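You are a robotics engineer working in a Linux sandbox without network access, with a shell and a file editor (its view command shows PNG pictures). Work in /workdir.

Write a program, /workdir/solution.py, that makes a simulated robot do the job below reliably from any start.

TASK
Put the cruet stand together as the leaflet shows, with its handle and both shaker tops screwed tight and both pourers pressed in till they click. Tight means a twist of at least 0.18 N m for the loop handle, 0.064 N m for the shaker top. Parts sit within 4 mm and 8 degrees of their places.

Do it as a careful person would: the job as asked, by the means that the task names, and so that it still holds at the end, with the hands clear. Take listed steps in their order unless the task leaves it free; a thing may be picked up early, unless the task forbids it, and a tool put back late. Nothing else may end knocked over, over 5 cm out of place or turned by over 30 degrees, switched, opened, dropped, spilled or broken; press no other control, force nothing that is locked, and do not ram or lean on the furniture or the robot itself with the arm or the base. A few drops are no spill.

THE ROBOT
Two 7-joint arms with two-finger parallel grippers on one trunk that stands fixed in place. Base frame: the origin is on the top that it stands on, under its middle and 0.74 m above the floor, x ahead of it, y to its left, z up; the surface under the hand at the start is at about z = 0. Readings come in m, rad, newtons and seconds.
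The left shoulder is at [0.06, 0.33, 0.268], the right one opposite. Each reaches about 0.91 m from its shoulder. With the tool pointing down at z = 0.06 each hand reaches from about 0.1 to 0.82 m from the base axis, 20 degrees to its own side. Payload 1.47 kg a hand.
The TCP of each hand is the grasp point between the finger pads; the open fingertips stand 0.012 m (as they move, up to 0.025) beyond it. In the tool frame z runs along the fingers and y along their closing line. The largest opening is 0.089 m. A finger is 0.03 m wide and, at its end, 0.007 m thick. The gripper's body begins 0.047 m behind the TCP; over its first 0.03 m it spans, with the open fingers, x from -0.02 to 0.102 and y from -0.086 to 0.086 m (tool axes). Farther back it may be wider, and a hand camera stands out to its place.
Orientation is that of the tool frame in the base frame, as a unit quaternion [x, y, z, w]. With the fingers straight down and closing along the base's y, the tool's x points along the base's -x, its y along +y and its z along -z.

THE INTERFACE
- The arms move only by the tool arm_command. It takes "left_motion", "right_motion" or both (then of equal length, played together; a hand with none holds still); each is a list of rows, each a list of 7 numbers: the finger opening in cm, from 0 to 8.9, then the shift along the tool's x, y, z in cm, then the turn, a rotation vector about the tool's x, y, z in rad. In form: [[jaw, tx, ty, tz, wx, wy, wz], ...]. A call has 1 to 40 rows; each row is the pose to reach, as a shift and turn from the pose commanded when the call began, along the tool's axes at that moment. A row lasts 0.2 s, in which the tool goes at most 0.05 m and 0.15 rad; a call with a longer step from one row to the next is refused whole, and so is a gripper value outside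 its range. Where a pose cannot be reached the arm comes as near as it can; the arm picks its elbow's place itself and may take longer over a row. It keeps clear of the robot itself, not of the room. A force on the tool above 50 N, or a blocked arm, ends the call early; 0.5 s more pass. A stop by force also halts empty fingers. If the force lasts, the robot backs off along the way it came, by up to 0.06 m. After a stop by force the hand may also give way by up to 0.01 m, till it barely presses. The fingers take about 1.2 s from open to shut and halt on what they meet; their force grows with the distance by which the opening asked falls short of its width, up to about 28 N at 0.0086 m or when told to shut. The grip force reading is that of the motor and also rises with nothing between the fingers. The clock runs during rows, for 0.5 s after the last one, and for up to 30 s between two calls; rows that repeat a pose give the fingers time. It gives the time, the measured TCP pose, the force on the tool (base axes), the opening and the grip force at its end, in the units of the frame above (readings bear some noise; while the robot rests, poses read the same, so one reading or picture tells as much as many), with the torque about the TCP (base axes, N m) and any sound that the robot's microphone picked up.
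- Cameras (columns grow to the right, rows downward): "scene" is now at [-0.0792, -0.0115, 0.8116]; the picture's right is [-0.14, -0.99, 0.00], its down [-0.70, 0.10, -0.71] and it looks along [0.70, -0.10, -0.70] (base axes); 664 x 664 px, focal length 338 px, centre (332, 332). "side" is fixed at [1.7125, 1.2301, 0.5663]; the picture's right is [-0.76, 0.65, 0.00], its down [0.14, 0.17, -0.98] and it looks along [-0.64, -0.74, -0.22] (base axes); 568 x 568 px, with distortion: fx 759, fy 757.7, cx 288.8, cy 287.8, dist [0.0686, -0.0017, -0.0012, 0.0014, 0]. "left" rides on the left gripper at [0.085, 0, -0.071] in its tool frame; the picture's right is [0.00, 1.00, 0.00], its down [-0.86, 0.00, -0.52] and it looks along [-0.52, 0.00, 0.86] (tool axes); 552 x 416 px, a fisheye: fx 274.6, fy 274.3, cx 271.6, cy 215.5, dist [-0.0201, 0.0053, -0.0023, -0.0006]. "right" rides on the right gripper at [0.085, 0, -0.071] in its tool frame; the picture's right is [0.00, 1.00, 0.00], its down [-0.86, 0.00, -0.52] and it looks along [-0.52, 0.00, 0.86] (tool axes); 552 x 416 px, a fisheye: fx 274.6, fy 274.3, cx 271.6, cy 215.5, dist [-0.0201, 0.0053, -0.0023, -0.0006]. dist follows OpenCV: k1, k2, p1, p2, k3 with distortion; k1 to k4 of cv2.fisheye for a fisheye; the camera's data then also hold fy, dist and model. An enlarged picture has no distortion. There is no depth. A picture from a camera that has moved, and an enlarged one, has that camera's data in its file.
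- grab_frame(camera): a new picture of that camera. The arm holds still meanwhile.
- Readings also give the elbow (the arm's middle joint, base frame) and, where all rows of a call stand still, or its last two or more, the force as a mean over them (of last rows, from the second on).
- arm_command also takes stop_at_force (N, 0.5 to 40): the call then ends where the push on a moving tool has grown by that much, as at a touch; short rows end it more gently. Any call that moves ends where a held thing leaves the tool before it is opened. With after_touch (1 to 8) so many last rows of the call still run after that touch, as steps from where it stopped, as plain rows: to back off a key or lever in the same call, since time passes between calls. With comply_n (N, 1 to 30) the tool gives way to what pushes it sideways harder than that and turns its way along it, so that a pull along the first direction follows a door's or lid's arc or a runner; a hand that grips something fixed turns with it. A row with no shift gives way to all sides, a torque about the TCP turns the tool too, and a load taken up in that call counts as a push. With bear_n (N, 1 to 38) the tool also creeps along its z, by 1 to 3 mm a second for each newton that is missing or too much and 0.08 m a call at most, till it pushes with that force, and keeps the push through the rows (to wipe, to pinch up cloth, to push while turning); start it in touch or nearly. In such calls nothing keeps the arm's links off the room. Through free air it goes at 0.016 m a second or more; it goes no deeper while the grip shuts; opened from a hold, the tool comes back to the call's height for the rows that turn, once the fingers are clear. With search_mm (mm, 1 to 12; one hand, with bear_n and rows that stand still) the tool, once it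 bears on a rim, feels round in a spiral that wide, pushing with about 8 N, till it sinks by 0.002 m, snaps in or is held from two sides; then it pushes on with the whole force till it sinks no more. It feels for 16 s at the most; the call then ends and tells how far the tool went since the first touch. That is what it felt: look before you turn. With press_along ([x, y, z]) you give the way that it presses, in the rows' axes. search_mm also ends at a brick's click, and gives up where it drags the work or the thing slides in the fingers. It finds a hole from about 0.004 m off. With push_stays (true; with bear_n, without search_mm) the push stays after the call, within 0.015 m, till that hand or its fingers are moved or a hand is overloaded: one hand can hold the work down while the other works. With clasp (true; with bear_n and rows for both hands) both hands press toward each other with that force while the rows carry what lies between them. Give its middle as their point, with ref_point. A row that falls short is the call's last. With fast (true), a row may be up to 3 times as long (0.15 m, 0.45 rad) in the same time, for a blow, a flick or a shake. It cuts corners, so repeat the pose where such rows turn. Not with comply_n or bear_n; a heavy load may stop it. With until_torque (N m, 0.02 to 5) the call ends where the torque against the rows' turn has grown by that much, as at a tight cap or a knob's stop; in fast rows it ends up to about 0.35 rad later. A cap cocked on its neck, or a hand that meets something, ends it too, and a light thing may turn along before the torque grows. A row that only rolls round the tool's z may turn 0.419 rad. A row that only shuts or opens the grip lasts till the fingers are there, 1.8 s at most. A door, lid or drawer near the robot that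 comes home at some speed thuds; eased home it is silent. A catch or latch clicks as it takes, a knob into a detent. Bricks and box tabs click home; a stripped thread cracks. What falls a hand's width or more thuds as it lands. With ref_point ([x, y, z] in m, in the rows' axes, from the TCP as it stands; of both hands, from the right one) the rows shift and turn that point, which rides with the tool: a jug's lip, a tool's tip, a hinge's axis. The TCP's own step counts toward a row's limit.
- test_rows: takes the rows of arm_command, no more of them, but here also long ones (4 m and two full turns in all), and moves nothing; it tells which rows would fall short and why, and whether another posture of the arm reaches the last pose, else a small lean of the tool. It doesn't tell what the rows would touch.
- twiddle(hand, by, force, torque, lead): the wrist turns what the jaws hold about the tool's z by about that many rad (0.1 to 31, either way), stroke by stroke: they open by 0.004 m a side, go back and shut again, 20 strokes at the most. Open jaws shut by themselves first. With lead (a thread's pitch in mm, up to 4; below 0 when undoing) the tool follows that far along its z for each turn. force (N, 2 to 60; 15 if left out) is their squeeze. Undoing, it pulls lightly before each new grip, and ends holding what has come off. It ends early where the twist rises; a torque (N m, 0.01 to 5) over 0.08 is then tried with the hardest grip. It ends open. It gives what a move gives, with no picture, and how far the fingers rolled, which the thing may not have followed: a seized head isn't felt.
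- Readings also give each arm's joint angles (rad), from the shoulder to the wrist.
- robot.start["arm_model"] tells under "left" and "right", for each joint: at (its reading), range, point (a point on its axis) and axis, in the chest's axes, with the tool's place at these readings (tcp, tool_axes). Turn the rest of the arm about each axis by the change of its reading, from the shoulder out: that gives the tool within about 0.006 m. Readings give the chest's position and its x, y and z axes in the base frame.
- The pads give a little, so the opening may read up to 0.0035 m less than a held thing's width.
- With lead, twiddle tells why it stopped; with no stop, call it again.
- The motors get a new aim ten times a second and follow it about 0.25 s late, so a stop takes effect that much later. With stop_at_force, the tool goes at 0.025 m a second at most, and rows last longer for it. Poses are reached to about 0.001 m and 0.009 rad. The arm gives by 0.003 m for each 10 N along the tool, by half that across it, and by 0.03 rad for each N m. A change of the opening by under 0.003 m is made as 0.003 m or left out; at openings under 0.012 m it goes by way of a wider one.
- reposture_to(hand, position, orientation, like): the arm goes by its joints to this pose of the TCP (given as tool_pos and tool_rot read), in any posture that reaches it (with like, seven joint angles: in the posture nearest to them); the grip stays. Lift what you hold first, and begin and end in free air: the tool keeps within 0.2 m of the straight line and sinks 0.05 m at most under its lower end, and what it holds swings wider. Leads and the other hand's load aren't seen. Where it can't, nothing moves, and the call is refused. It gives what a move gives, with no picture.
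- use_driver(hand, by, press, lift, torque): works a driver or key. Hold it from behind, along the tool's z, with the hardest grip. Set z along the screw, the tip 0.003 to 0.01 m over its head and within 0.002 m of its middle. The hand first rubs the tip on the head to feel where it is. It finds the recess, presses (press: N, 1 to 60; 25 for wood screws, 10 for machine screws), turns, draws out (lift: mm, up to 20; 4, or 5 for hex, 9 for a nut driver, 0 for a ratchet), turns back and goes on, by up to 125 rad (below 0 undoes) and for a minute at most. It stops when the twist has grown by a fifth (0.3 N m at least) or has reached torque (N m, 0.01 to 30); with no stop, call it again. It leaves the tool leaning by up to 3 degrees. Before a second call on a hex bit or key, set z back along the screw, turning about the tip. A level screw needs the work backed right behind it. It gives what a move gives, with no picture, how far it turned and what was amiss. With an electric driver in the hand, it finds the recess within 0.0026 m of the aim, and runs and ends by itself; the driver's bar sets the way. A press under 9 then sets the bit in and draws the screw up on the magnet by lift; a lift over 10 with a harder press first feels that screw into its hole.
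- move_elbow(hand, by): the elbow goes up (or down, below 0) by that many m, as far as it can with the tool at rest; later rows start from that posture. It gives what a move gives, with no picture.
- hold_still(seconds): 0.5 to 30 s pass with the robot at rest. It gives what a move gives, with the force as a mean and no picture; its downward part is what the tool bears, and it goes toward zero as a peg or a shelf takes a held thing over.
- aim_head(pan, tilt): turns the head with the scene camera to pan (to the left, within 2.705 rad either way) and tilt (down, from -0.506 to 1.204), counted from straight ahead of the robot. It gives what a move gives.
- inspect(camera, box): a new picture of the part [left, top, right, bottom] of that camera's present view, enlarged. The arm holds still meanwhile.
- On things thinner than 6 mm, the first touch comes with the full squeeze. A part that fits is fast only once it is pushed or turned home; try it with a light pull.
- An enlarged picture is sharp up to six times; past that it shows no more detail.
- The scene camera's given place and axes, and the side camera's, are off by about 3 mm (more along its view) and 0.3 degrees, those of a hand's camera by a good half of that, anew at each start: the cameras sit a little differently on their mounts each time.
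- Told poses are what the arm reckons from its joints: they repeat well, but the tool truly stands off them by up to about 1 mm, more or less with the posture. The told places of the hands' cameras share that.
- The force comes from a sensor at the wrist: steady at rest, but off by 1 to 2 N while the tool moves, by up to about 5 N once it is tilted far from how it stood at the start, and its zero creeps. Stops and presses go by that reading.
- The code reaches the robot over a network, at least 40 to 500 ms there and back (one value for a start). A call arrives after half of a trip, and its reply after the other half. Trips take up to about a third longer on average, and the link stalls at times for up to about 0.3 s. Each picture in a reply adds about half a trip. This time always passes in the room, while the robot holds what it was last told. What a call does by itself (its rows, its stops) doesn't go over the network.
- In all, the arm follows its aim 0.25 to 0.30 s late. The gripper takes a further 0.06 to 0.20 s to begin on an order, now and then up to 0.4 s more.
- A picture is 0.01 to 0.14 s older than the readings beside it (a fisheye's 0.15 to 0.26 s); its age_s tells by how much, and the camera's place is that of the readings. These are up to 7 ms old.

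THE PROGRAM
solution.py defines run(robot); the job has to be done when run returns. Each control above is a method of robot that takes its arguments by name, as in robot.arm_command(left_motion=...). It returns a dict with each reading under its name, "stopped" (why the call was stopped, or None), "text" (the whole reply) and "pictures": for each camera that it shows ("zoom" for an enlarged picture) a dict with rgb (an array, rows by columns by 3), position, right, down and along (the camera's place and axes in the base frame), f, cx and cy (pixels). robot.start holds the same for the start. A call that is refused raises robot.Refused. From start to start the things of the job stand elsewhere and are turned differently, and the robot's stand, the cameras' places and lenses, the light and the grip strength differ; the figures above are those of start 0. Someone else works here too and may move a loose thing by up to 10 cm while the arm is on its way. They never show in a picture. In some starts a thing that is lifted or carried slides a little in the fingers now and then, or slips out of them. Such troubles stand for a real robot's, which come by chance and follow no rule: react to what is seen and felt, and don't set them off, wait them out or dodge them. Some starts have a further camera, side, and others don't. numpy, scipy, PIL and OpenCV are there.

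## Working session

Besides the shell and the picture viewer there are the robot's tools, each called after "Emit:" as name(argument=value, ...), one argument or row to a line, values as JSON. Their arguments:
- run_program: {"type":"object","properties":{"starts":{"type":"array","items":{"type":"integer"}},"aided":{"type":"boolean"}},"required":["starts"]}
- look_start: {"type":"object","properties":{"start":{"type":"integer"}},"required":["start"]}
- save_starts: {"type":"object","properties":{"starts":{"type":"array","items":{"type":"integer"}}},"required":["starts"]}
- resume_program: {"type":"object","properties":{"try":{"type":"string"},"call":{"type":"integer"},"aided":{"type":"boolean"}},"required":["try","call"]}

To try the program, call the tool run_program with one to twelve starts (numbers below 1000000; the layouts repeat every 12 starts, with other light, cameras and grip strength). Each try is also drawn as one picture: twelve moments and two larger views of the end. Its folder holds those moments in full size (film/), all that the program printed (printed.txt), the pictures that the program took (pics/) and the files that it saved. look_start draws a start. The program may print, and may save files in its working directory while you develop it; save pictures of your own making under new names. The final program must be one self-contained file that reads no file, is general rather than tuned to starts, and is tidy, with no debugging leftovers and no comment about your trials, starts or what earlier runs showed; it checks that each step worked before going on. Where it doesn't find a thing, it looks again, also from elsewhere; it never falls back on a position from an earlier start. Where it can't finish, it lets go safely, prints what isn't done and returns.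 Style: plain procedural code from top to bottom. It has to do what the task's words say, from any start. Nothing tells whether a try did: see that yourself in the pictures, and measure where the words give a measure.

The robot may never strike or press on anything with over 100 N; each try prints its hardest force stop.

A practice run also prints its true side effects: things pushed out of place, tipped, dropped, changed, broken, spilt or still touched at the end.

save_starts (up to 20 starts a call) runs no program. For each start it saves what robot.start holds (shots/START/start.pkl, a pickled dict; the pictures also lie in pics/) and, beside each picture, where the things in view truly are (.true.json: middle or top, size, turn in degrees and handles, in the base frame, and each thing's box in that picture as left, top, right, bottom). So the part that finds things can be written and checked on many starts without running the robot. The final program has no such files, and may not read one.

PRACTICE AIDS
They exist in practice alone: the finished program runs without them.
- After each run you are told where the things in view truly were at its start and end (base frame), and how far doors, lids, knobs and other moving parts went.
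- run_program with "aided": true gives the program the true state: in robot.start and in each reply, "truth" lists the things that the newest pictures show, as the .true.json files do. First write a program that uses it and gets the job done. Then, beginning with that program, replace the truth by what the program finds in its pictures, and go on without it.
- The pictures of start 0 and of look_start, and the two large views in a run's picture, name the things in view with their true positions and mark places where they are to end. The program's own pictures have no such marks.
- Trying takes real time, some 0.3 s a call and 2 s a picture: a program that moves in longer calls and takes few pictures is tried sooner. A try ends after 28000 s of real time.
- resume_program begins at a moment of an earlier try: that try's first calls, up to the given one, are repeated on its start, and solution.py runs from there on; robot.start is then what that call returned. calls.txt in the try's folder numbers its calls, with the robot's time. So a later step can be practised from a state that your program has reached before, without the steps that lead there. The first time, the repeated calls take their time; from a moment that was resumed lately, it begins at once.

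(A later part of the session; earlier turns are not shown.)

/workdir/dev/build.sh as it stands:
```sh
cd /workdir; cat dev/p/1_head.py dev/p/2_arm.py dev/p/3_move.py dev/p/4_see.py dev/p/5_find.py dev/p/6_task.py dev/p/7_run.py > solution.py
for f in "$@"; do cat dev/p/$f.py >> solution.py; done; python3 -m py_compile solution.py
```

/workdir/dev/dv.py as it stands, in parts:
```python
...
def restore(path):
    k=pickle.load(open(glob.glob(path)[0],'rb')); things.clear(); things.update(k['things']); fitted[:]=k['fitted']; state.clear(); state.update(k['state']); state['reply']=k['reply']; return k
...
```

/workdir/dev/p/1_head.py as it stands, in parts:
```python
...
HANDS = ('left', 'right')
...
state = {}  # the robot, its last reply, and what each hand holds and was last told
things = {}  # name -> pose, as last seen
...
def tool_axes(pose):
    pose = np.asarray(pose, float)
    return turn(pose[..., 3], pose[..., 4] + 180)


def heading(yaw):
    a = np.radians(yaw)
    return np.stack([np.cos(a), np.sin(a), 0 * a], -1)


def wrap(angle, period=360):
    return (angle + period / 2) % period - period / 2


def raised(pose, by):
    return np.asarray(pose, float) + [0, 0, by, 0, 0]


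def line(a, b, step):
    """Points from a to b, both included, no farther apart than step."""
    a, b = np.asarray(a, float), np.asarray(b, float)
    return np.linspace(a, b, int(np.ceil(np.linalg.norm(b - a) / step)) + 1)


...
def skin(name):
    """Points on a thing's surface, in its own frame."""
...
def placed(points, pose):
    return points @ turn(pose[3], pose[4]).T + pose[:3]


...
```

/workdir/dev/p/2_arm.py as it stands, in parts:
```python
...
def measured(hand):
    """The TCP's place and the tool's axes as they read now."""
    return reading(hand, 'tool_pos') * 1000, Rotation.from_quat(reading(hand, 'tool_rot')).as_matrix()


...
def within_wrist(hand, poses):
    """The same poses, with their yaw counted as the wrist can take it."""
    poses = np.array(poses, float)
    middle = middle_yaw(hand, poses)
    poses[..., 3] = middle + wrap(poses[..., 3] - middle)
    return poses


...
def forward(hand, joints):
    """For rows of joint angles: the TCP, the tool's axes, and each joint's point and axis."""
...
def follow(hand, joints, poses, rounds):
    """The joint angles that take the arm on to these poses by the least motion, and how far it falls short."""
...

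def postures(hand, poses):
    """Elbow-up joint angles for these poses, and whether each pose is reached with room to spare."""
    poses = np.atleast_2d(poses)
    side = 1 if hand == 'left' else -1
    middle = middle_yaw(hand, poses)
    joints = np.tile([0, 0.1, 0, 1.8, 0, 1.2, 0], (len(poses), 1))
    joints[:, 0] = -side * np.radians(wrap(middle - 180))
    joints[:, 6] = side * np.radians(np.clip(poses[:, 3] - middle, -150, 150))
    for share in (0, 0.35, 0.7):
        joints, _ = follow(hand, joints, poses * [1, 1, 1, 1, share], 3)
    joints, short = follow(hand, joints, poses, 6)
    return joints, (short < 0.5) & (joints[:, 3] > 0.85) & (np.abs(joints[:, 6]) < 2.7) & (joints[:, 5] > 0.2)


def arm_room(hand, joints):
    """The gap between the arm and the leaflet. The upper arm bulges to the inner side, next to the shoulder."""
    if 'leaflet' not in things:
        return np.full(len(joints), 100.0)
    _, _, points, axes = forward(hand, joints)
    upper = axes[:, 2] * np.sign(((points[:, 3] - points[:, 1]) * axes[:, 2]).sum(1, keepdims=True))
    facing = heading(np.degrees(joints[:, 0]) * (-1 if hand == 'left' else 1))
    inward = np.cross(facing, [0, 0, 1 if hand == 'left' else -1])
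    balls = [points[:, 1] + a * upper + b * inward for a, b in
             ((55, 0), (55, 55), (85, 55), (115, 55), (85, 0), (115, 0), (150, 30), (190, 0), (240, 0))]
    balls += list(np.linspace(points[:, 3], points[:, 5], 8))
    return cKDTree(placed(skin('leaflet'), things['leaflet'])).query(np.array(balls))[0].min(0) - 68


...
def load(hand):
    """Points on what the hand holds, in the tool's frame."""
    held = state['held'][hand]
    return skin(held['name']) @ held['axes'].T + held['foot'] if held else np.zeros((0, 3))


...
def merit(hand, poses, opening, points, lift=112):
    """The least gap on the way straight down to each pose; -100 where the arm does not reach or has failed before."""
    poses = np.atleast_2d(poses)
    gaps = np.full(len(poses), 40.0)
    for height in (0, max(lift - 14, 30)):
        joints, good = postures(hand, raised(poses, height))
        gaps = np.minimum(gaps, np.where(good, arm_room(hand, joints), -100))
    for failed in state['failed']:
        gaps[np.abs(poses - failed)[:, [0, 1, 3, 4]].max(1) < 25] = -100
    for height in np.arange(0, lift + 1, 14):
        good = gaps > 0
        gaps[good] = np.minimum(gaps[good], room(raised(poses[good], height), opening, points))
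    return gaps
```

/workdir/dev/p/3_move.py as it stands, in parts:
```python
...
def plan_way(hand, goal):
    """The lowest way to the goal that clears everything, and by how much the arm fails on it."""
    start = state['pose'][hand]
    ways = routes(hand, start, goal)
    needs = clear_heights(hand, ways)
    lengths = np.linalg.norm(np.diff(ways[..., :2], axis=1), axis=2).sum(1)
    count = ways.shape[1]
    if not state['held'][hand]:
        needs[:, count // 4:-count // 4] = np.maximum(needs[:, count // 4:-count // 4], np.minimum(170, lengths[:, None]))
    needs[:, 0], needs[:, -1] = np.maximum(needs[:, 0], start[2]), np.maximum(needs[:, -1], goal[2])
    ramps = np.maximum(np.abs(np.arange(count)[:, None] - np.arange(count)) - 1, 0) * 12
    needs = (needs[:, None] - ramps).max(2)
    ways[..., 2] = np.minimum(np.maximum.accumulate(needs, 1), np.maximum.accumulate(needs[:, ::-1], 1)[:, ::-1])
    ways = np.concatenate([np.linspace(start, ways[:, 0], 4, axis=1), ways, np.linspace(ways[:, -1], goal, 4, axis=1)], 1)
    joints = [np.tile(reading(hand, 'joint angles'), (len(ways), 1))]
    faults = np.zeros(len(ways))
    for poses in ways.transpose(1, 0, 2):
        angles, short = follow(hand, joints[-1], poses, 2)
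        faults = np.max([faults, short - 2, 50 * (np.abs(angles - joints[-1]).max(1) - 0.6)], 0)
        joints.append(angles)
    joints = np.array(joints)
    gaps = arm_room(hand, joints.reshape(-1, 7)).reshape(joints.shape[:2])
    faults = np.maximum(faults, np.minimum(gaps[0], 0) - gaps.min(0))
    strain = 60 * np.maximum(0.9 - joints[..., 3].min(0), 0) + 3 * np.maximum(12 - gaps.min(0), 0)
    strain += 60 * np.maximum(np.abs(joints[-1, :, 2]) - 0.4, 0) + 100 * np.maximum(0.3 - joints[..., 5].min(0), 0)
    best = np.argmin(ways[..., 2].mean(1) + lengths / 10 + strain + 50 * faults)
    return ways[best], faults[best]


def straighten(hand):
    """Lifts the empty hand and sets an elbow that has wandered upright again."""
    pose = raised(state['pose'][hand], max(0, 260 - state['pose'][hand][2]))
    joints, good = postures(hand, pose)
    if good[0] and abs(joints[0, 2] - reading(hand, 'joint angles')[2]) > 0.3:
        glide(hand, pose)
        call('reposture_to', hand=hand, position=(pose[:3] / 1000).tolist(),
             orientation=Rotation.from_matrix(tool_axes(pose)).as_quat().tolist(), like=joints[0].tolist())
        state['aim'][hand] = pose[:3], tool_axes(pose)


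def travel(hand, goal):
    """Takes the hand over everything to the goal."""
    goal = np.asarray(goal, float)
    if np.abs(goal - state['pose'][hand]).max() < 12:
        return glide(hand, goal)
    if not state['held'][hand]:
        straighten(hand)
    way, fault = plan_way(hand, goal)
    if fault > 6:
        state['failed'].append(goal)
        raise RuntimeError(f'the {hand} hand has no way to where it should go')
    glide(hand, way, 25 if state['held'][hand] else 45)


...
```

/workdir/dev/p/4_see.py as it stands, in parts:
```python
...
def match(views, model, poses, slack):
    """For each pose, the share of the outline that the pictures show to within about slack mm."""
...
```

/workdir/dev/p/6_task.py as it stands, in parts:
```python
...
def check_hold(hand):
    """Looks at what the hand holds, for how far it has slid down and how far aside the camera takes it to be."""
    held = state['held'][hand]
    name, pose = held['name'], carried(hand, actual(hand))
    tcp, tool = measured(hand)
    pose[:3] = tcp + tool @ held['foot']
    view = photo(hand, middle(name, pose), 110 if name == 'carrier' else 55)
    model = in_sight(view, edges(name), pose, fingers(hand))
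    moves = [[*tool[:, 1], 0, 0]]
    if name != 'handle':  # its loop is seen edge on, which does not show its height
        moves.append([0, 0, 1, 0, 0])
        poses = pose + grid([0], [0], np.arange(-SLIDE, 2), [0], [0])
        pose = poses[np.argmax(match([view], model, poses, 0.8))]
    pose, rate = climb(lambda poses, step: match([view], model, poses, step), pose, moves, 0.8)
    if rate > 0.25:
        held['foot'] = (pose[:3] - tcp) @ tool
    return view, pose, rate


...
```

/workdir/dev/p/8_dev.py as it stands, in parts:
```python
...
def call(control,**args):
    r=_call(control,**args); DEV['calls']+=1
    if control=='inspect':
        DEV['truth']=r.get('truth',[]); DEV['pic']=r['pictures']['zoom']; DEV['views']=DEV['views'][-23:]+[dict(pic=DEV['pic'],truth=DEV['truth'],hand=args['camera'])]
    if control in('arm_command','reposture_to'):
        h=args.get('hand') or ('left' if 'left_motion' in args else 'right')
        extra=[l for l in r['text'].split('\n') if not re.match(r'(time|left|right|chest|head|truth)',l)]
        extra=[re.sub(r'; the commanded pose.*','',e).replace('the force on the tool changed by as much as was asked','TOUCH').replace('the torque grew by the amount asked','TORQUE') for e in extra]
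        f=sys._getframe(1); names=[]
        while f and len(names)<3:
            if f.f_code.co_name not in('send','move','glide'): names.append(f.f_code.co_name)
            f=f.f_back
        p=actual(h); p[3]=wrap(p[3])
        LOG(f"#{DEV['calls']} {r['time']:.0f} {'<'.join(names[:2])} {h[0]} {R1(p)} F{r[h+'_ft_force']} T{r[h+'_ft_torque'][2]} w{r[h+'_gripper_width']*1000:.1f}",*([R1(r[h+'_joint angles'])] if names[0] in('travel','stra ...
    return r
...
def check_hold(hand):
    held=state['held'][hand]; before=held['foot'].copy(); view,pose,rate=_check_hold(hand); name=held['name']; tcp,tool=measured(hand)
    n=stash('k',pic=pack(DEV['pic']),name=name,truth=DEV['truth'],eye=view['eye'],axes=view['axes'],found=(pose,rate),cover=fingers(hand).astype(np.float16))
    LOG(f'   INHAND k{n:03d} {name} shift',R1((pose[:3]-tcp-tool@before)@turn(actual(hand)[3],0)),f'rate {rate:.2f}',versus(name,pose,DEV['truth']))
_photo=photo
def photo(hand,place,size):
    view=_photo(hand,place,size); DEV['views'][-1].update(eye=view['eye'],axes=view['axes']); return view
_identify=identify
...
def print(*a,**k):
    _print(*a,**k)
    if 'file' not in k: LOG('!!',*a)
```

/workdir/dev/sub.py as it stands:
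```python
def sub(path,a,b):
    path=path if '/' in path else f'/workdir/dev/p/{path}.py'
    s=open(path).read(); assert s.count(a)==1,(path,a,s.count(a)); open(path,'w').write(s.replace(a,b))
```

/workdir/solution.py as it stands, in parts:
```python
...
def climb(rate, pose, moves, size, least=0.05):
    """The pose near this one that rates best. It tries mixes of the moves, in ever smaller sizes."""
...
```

```bash
cd /workdir; cat > dev/replay.py <<'EOF'
"""kinematic replay of the travels of a logged run: usage replay.py RUN [v]"""
import sys,re
exec(open('/workdir/dev/dv.py').read())
run='runs/'+sys.argv[1]; verbose=len(sys.argv)>2
ks=sorted(glob.glob(run+'/[ak]*.pkl'),key=lambda f:int(f[-7:-4]))
K=[(pickle.load(open(f,'rb'))['calls'],f) for f in ks]
k=restore(ks[0]); J={h:reading(h,'joint angles') for h in HANDS}; P={h:state['pose'][h].copy() for h in HANDS}
leaf=pickle.load(open(ks[2],'rb'))['things']['leaflet']
def true_room(hand, joints):
    _, _, points, axes = forward(hand, joints)
    upper = axes[:, 2] * np.sign(((points[:, 3] - points[:, 1]) * axes[:, 2]).sum(1, keepdims=True))
    facing = heading(np.degrees(joints[:, 0]) * (-1 if hand == 'left' else 1))
    inward = np.cross(facing, [0, 0, 1 if hand == 'left' else -1])
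    balls = [points[:, 1] + a * upper + b * inward for a, b in ((0,78),(35,78),(70,78),(105,78),(125,40),(125,0),(170,0),(220,0))]
    return cKDTree(placed(skin('leaflet'), leaf)).query(np.array(balls))[0].min(0) - 58
S=dict(gap=99,rep=0,short=0,j5=9)
def reading(hand,what): return J[hand].copy()
def width(hand): return 30
def glide(hand,goal,*a,**k):
    c=np.vstack([P[hand],goal])
    for a,b in zip(c,c[1:]):
        n=int(max(np.linalg.norm(b[:3]-a[:3])/15,np.abs(b[3:]-a[3:]).max()/4))+2
        for p in np.linspace(a,b,n)[1:]:
            j,s=follow(hand,J[hand][None],p[None],3); J[hand]=j[0]; S['gap']=min(S['gap'],true_room(hand,j)[0]); S['short']=max(S['short'],s[0]); S['j5']=min(S['j5'],j[0,5])
    P[hand]=state['pose'][hand]=c[-1]
def call(control,hand,like,**k):
    S['gap']=min(S['gap'],true_room(hand,np.linspace(J[hand],like,8)).min()); J[hand]=np.array(like); S['rep']+=1
L=[m for m in (re.match(r'#(\d+) \d+ (\S+) ([lr]) (\[.*?\]) F.*? w[\d.]+ ?(\[.*?\])?',l) for l in open(run+'/log.txt')) if m]
bad=[];err=[]
for i,m in enumerate(L):
    n=int(m[1]); hand='left' if m[3]=='l' else 'right'; tag=m[2]
    if tag.startswith('straighten'): continue
    if tag.startswith('travel') and i+1<len(L) and L[i+1][2]==tag and int(L[i+1][1])==n+1 and L[i+1][3]==m[3]: continue
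    restore([f for c,f in K if c<=n][-1]); things['leaflet']=leaf; state['pose']=dict(P); state['failed']=[]
    loaded=tag.split('<')[-1] in('deliver','put_down','place_dish')
    state['held']={h:None for h in HANDS}
    if loaded: state['held'][hand]=dict(name='top 1',foot=np.array([0,0,30.]),axes=np.eye(3))
    goal=np.array(eval(m[4])); S.update(gap=99,short=0,j5=9)
    if tag.startswith('travel'):
        goal=within_wrist(hand,goal)
        try: travel(hand,goal)
        except RuntimeError as e: bad.append(f'{n}:NOWAY'); glide(hand,goal)
        if m[5]: err.append(J[hand]-eval(m[5]))
    else:
        goal[3]=P[hand][3]+wrap(goal[3]-P[hand][3]+(1 if 'fit_handle' not in tag else 0)*0) if abs(wrap(goal[3]-P[hand][3]))<170 else within_wrist(hand,goal)[3]; glide(hand,goal)
    if S['gap']<1 or S['short']>3: bad.append(f"{n}{m[3]}:{tag[:14]}:{S['gap']:.0f}"+(f"/short{S['short']:.0f}" if S['short']>3 else ''))
    if verbose and m[5]: print(n,tag,m[3],goal.round(),J[hand].round(1),m[5],round(S['gap']))
print(run,'repostures',S['rep'],'j0 err rms/max',np.std(np.array(err)[:,0]).round(2),np.abs(np.array(err)[:,0]).max().round(2),len(bad),' '.join(bad[:40]))
EOF
python3 dev/replay.py 034_start11 v | cut -c1-200 | tail -32
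```

```text
354 travel<grasp l [399. 366.  93. 120.  30.] [-0.1 -0.2 -0.2  2.8  0.8  0.7 -2.1] [-0.2, -0.2, -0.1, 2.7, 0.9, 0.7, -2.1] -3
361 travel<deliver l [410.  14. 121. 170.  30.] [-0.1  0.   0.8  2.5 -1.   0.3  1.5] [0.1, 0.0, 0.7, 2.5, -1.0, 0.3, 1.5] -10
364 travel<deliver l [446.   8. 111. 170.  30.] [-0.   0.2  0.8  2.4 -1.2  0.4  1.5] [0.1, 0.2, 0.6, 2.4, -1.1, 0.4, 1.5] -4
372 travel<grasp l [498.   8. 210. 209.  -0.] [ 0.6  0.3  0.   1.8 -0.   1.1  1.2] [0.6, 0.3, 0.1, 1.8, -0.0, 1.1, 1.2] -5
386 travel<grasp l [450. -10. 151.  10. -30.] [ 0.5  0.1  0.4  2.2 -0.8  0.7 -1.5] [0.5, 0.1, 0.3, 2.2, -0.8, 0.7, -1.5] 35
460 travel<park l [469. 480. 341. 180.  15.] [ 0.1 -0.4 -0.4  2.1 -0.1  1.1 -0.3] [-0.1, -0.3, -0.2, 2.1, 0.0, 1.1, -0.4] 9
461 travel<grasp r [ 582. -261.  187. -170.    0.] [ 0.2  0.2 -0.1  1.9  0.   1.  -0.1] [-0.1, 0.2, 0.2, 1.9, -0.1, 1.0, 0.0] 16
468 travel<deliver r [ 548.   13.  186. -180.    0.] [ 0.6  0.5  0.   1.5 -0.   1.1  0.6] [0.4, 0.5, 0.3, 1.5, -0.2, 1.1, 0.7] 28
478 travel<park r [ 470. -480.  340. -180.   15.] [ 0.1 -0.4 -0.4  2.1 -0.1  1.1 -0.3] [0.1, -0.4, -0.4, 2.1, -0.1, 1.1, -0.3] 19
479 travel<grasp l [395. 255. 187. 170.   0.] [-0.1 -0.4  0.3  2.5  0.2  1.  -0.1] [0.1, -0.4, 0.1, 2.5, 0.1, 1.0, -0.0] -17
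486 travel<deliver l [380. 198. 158. 152.  -0.] [ 0.  -0.3  0.4  2.6  0.2  0.9 -0.2] [0.2, -0.3, 0.2, 2.6, 0.1, 0.9, -0.2] -6
489 travel<survey l [470. 100. 340. 180.  15.] [ 0.3 -0.2  0.2  2.  -0.1  1.1  0.6] [0.1, -0.2, 0.4, 2.0, -0.0, 1.1, 0.5] 3
496 travel<survey l [470. 290. 340. 180.  15.] [ 0.2 -0.4 -0.1  2.2 -0.1  1.1  0.2] [0.4, -0.4, -0.2, 2.2, -0.2, 1.1, 0.2] 20
501 travel<survey l [470. 481. 340. 180.  15.] [ 0.1 -0.4 -0.4  2.1 -0.1  1.1 -0.3] [0.3, -0.4, -0.6, 2.1, -0.2, 1.1, -0.2] 9
508 travel<survey r [ 470. -100.  340. -180.   15.] [-0.  -0.2  0.5  2.  -0.   1.1  0.5] [0.0, -0.2, 0.5, 2.0, -0.0, 1.1, 0.5] 9
515 travel<survey r [ 470. -291.  340. -180.   15.] [ 0.4 -0.5 -0.2  2.2 -0.2  1.1  0.2] [0.4, -0.4, -0.2, 2.2, -0.1, 1.1, 0.2] 15
520 travel<survey r [ 470. -480.  340. -180.   15.] [ 0.3 -0.4 -0.5  2.1 -0.2  1.1 -0.2] [0.3, -0.4, -0.5, 2.1, -0.2, 1.1, -0.2] 31
527 travel<grasp l [394. 256. 187. 170.   0.] [-0.1 -0.4  0.3  2.5  0.2  1.  -0.1] [-0.1, -0.4, 0.3, 2.5, 0.1, 1.0, -0.1] -17
534 travel<deliver l [498. -41. 187. 110.   0.] [ 0.3  0.4  0.5  1.7 -0.2  1.1 -0.4] [0.3, 0.4, 0.5, 1.7, -0.2, 1.1, -0.4] -6
544 travel<grasp l [426. 419. 103. 192.   0.] [ 0.1 -0.1 -0.4  2.6 -0.1  0.7  0. ] [0.1, -0.1, -0.3, 2.6, -0.1, 0.7, 0.0] 13
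551 travel<put_down l [494. 269.  74. 280.  -0.] [ 0.4  0.2 -0.2  2.4  0.1  0.6  1.8] [0.3, 0.2, -0.2, 2.4, 0.0, 0.6, 1.8] 14
557 travel<grasp l [492. 290.  94. 100.  45.] [-0.   0.2 -0.2  2.3  1.1  1.  -2.4] [-0.0, 0.2, -0.2, 2.3, 1.1, 1.0, -2.4] 2
564 travel<deliver l [495. -56. 228.  70. -45.] [ 0.9  0.8  0.2  1.  -0.7  1.9 -0.9] [0.9, 0.8, 0.2, 1.0, -0.7, 1.9, -0.9] 1
576 travel<fit_pourer l [500. -41. 210. 130.   0.] [ 0.8  0.4 -0.1  1.6  0.   1.2 -0.2] [0.5, 0.4, 0.2, 1.6, -0.1, 1.2, -0.1] 36
588 travel<grasp l [485. 488.  88. 145.   0.] [ 0.1  0.2 -0.5  2.3  0.1  0.7 -1.1] [-0.1, 0.2, -0.3, 2.3, 0.1, 0.7, -1.0] 12
595 travel<put_down l [489. 302.  64. 100.   0.] [ 0.3  0.2 -0.3  2.4  0.1  0.6 -1.4] [0.1, 0.2, -0.0, 2.4, 0.0, 0.6, -1.3] 9
601 travel<grasp l [501.   6. 210.  48.  -0.] [ 0.6  0.3  0.   1.7 -0.   1.1 -1.7] [0.4, 0.3, 0.3, 1.7, -0.1, 1.1, -1.6] 29
615 travel<grasp l [496. 261.  93. 281.  45.] [ 0.3  0.5  0.1  1.9 -0.7  1.4  2.6] [0.3, 0.5, 0.1, 1.9, -0.7, 1.4, 2.6] 20
622 travel<deliver l [538.  58. 227. 250. -45.] [-0.1  0.3  0.4  1.8  0.7  1.2  1.2] [-0.1, 0.3, 0.4, 1.8, 0.7, 1.2, 1.2] -7
632 travel<fit_pourer l [532.  41. 210. 190.   0.] [ 0.5  0.3  0.1  1.7 -0.   1.1  0.7] [0.5, 0.3, 0.1, 1.7, -0.0, 1.1, 0.7] -7
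649 travel<park l [470. 481. 340. 180.  15.] [ 0.1 -0.4 -0.4  2.1 -0.1  1.1 -0.3] [0.0, -0.4, -0.4, 2.1, -0.1, 1.1, -0.3] 8
runs/034_start11 repostures 22 j0 err rms/max 0.12 0.39 42 197l:travel<grasp:-17 236l:travel<grasp:-17 238l:grasp<insert:-3 240l:grasp<insert:-2 241l:grasp<insert:-2 242l:set_jaws<grasp:-2 243l:travel
```

```bash
cd /workdir; cp -r dev/p dev/old5; for s in 034_start11 034_start1 034_start6 032_start7; do python3 dev/replay.py $s | cut -c1-700 & [ $s = 034_start1 ] && wait; done; wait
python3 - <<'EOF'
exec(open('/workdir/dev/sub.py').read())
sub('2_arm','''def postures(hand, poses):
    """Elbow-up joint angles for these poses, and whether each pose is reached with room to spare."""''','''def postures(hand, poses, swivel=0):
    """Elbow-up joint angles for these poses, and whether each pose is reached with room to spare.

    With a swivel, in rad, the shoulder faces farther inward and the upper arm rolls outward.
    """''')
sub('2_arm','''    joints[:, 0] = -side * np.radians(wrap(middle - 180))
''','''    joints[:, 0] = swivel - side * np.radians(wrap(middle - 180))
    joints[:, 2] = -swivel
''')
sub('2_arm','''             ((55, 0), (55, 55), (85, 55), (115, 55), (85, 0), (115, 0), (150, 30), (190, 0), (240, 0))]''',
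'''             ((0, 78), (35, 78), (70, 78), (105, 78), (125, 40), (125, 0), (170, 0), (220, 0))]''')
sub('2_arm',".query(np.array(balls))[0].min(0) - 68",".query(np.array(balls))[0].min(0) - 58")
sub('2_arm','''        joints, good = postures(hand, raised(poses, height))
        gaps = np.minimum(gaps, np.where(good, arm_room(hand, joints), -100))
''','''        joints, good = postures(hand, raised(poses, height))
        swivelled = postures(hand, raised(poses, height), np.clip(0.45 - joints[:, 0], 0, 0.9))[0]
        gaps = np.minimum(gaps, np.where(good, arm_room(hand, swivelled), -100))
''')
s=open('/workdir/dev/p/3_move.py').read()
a=s.index('def straighten'); b=s.index('def travel')
s=s[:a]+'''def set_elbow(hand, goal):
    """Lifts the hand and sets its elbow anew, if that has wandered or the arm would brush the leaflet on its way."""
    pose = raised(state['pose'][hand], max(0, 260 - state['pose'][hand][2]))
    swivels = np.arange(0, 1.3, 0.3)
    starts, good = postures(hand, np.tile(pose, (len(swivels), 1)), swivels)
    joints = np.vstack([reading(hand, 'joint angles'), starts])
    gaps = 12
    for passed in line(pose, goal, 15):
        joints, _ = follow(hand, joints, np.tile(passed, (len(joints), 1)), 3)
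        gaps = np.minimum(gaps, arm_room(hand, joints))
    wandered = abs(starts[0, 2] - reading(hand, 'joint angles')[2]) > 0.3
    keep = 8 if state['held'][hand] else 2 - 5 * wandered
    choice = np.argmax(gaps + [keep, *np.where(good, -swivels, -100)])
    if choice:
        glide(hand, pose)
        call('reposture_to', hand=hand, position=(pose[:3] / 1000).tolist(),
             orientation=Rotation.from_matrix(tool_axes(pose)).as_quat().tolist(), like=starts[choice - 1].tolist())
        state['aim'][hand] = pose[:3], tool_axes(pose)


'''+s[b:]
s=s.replace('''    if not state['held'][hand]:
        straighten(hand)
''','''    set_elbow(hand, goal)
''')
open('/workdir/dev/p/3_move.py','w').write(s)
EOF
sed -i "s/tag.startswith('straighten')/tag.startswith(('straighten','set_elbow'))/" dev/replay.py
echo NEW; for s in 034_start11 034_start1 034_start6 032_start7; do python3 dev/replay.py $s | cut -c1-700 & [ $s = 034_start1 ] && wait; done; wait
```

```text
runs/034_start11 repostures 22 j0 err rms/max 0.12 0.39 42 197l:travel<grasp:-17 236l:travel<grasp:-17 238l:grasp<insert:-3 240l:grasp<insert:-2 241l:grasp<insert:-2 242l:set_jaws<grasp:-2 243l:travel<deliver:-3 251l:travel<grasp:-1 253l:grasp<insert:-0 255l:grasp<insert:-0 256l:grasp<insert:0 257l:set_jaws<grasp:-0 258l:travel<deliver:-0 354l:travel<grasp:-3 356l:grasp<insert:-2 358l:grasp<insert:-2 359l:grasp<insert:-0 360l:set_jaws<grasp:1 361l:travel<deliver:-10 364l:travel<deliver:-4 365l:lower<lower:-0 366l:lower<lower:1 368l:release<delive:-4 372l:travel<grasp:-5 479l:travel<grasp:-17 481l:grasp<insert:-5 483l:grasp<insert:-5 484l:grasp<insert:-6 485l:set_jaws<grasp:-6 486l:travel<del
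runs/034_start1 repostures 25 j0 err rms/max 0.11 0.35 53 40l:travel<grasp:-6 68r:travel<calibra:0 183l:travel<grasp:-6 185l:grasp<insert:-2 187l:grasp<insert:-2 188l:grasp<insert:-3 189l:set_jaws<grasp:-3 190l:travel<deliver:-3 203r:travel<grasp:0 222l:travel<grasp:-6 224l:let_go<attempt:1 225l:travel<survey:1 242r:travel<survey:0 261l:travel<grasp:-6 263l:grasp<insert:-1 265l:grasp<insert:-1 266l:grasp<insert:-2 267l:set_jaws<grasp:-2 268l:travel<deliver:-2 276l:travel<grasp:-3 278l:grasp<insert:-3 280l:grasp<insert:-3 281l:grasp<insert:-4 282l:set_jaws<grasp:-4 283l:travel<deliver:-4 468l:travel<park:-2 471r:travel<grasp:0 489l:travel<grasp:-2 519l:travel<grasp:-7 521l:grasp<insert:-7 523
runs/032_start7 repostures 22 j0 err rms/max 0.12 0.3 21 38l:travel<grasp:-1 73r:travel<calibra:-2 188l:travel<grasp:-1 206r:travel<grasp:-2 209r:travel<park:-2 210l:travel<survey:-1 227r:travel<survey:-2 246r:travel<grasp:-3 267l:travel<grasp:-1 269l:grasp<insert:-0 271l:grasp<insert:-0 272l:grasp<insert:-0 273l:set_jaws<grasp:-0 274l:travel<deliver:-0 282l:travel<grasp:0 287l:grasp<insert:1 288l:set_jaws<grasp:1 289l:travel<deliver:1 468l:travel<park:-1 470r:travel<grasp:-2 486l:travel<grasp:-1
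runs/034_start6 repostures 22 j0 err rms/max 0.12 0.39 26 3r:travel<park:0 21r:travel<survey:0 40r:travel<grasp:-1 73r:travel<calibra:-1 91l:travel<survey:-2 110r:travel<survey:-1 129l:travel<grasp:-2 150r:travel<grasp:-1 152r:grasp<fit_carr:-1 154r:grasp<fit_carr:-1 155r:grasp<fit_carr:-1 156r:set_jaws<grasp:-1 157r:travel<deliver:-1 254l:travel<grasp:-2 272r:travel<grasp:-1 274r:grasp<insert:-0 276r:grasp<insert:-0 277r:grasp<insert:-0 278r:set_jaws<grasp:0 280r:travel<deliver:-0 388l:travel<grasp:-0 390l:grasp<insert:-0 392l:grasp<insert:-1 393l:grasp<insert:-2 394l:set_jaws<grasp:-2 395l:travel<deliver:-2
NEW
runs/034_start1 repostures 23 j0 err rms/max 0.26 0.78 0 
runs/034_start11 repostures 21 j0 err rms/max 0.19 0.57 0 
runs/032_start7 repostures 24 j0 err rms/max 0.2 0.67 0 
runs/034_start6 repostures 25 j0 err rms/max 0.22 0.77 0 
```

```bash
cd /workdir; python3 - <<'EOF'
exec(open('/workdir/dev/sub.py').read())
sub('2_arm','''        joints, good = postures(hand, raised(poses, height))
        swivelled = postures(hand, raised(poses, height), np.clip(0.45 - joints[:, 0], 0, 0.9))[0]
        gaps = np.minimum(gaps, np.where(good, arm_room(hand, swivelled), -100))
''','''        good = postures(hand, raised(poses, height))[1]
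        gaps = np.minimum(gaps, np.where(good, arm_room(hand, postures(hand, raised(poses, height), swivels)[0]), -100))
''')
sub('2_arm','''    gaps = np.full(len(poses), 40.0)
    for height in (0,''','''    gaps = np.full(len(poses), 40.0)
    swivels = np.clip(np.abs(poses[:, 1]) / 400 - 0.2, 0, 0.9)  # out at its side, the arm can turn away from the leaflet
    for height in (0,''')
sub('3_move','''        call('reposture_to', hand=hand, position=(pose[:3] / 1000).tolist(),
             orientation=Rotation.from_matrix(tool_axes(pose)).as_quat().tolist(), like=starts[choice - 1].tolist())
        state['aim'][hand] = pose[:3], tool_axes(pose)
''','''        reply = call('reposture_to', hand=hand, position=(pose[:3] / 1000).tolist(), like=starts[choice - 1].tolist(),
                     orientation=Rotation.from_matrix(tool_axes(pose)).as_quat().tolist())
        state['aim'][hand] = measured(hand) if reply['stopped'] else (pose[:3], tool_axes(pose))
''')
EOF
sed -i "s/S\['rep'\]+=1$/S['rep']+=1+1000*bool(state['held'][hand]); return dict(stopped=None)/" dev/replay.py
sed -i "s/if names\[0\] in('travel','straighten')/if names[0] in('travel','set_elbow')/; s/\*(\[R1(r\[h+'_joint angles'\])\] if names\[0\] in('travel','set_elbow') else \[\])/np.round(r[h+'_joint angles'],2).tolist()/" dev/p/8_dev.py; grep -n "joint angles" dev/p/8_dev.py | cut -c1-300
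for s in 034_start11 034_start1 034_start6 032_start7 032_start4 034_start2 034_start5 034_start8 034_start9 032_start0; do echo $s; done | xargs -P2 -I{} sh -c 'python3 dev/replay.py {} | cut -c1-500'
```

```text
48:        LOG(f"#{DEV['calls']} {r['time']:.0f} {'<'.join(names[:2])} {h[0]} {R1(p)} F{r[h+'_ft_force']} T{r[h+'_ft_torque'][2]} w{r[h+'_gripper_width']*1000:.1f}",np.round(r[h+'_joint angles'],2).tolist(),*[e[:400] for e in extra])
runs/034_start11 repostures 1021 j0 err rms/max 0.19 0.57 0 
runs/034_start1 repostures 23 j0 err rms/max 0.26 0.78 0 
runs/032_start7 repostures 1024 j0 err rms/max 0.2 0.67 0 
runs/034_start6 repostures 1025 j0 err rms/max 0.22 0.77 0 
runs/034_start2 repostures 21 j0 err rms/max 0.09 0.46 0 
runs/032_start4 repostures 35 j0 err rms/max 0.12 0.34 0 
runs/034_start5 repostures 21 j0 err rms/max 0.19 0.71 0 
runs/034_start8 repostures 1024 j0 err rms/max 0.13 0.35 0 
runs/034_start9 repostures 15 j0 err rms/max 0.13 0.31 0 
runs/032_start0 repostures 47 j0 err rms/max 0.13 0.45 0 
```

```bash
cd /workdir; python3 - <<'EOF'
exec(open('/workdir/dev/sub.py').read())
sub('6_task','''        held['foot'] = (pose[:3] - tcp) @ tool
    return view, pose, rate
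''','''        held['foot'] = (pose[:3] - tcp) @ tool
''')
sub('8_dev',"view,pose,rate=_check_hold(hand);","_check_hold(hand); view=DEV['view']; pose,rate=DEV['climb'];")
sub('8_dev',"axes=view['axes']); return view","axes=view['axes']); DEV['view']=view; return view")
sub('8_dev',"_photo=photo\n","_climb=climb\ndef climb(*a,**k):\n    DEV['climb']=_climb(*a,**k); return DEV['climb']\n_photo=photo\n")
EOF
bash dev/build.sh 8_dev; python3 -m pyflakes solution.py 2>&1 | head
```

```text
python3.13: No module named pyflakes
```

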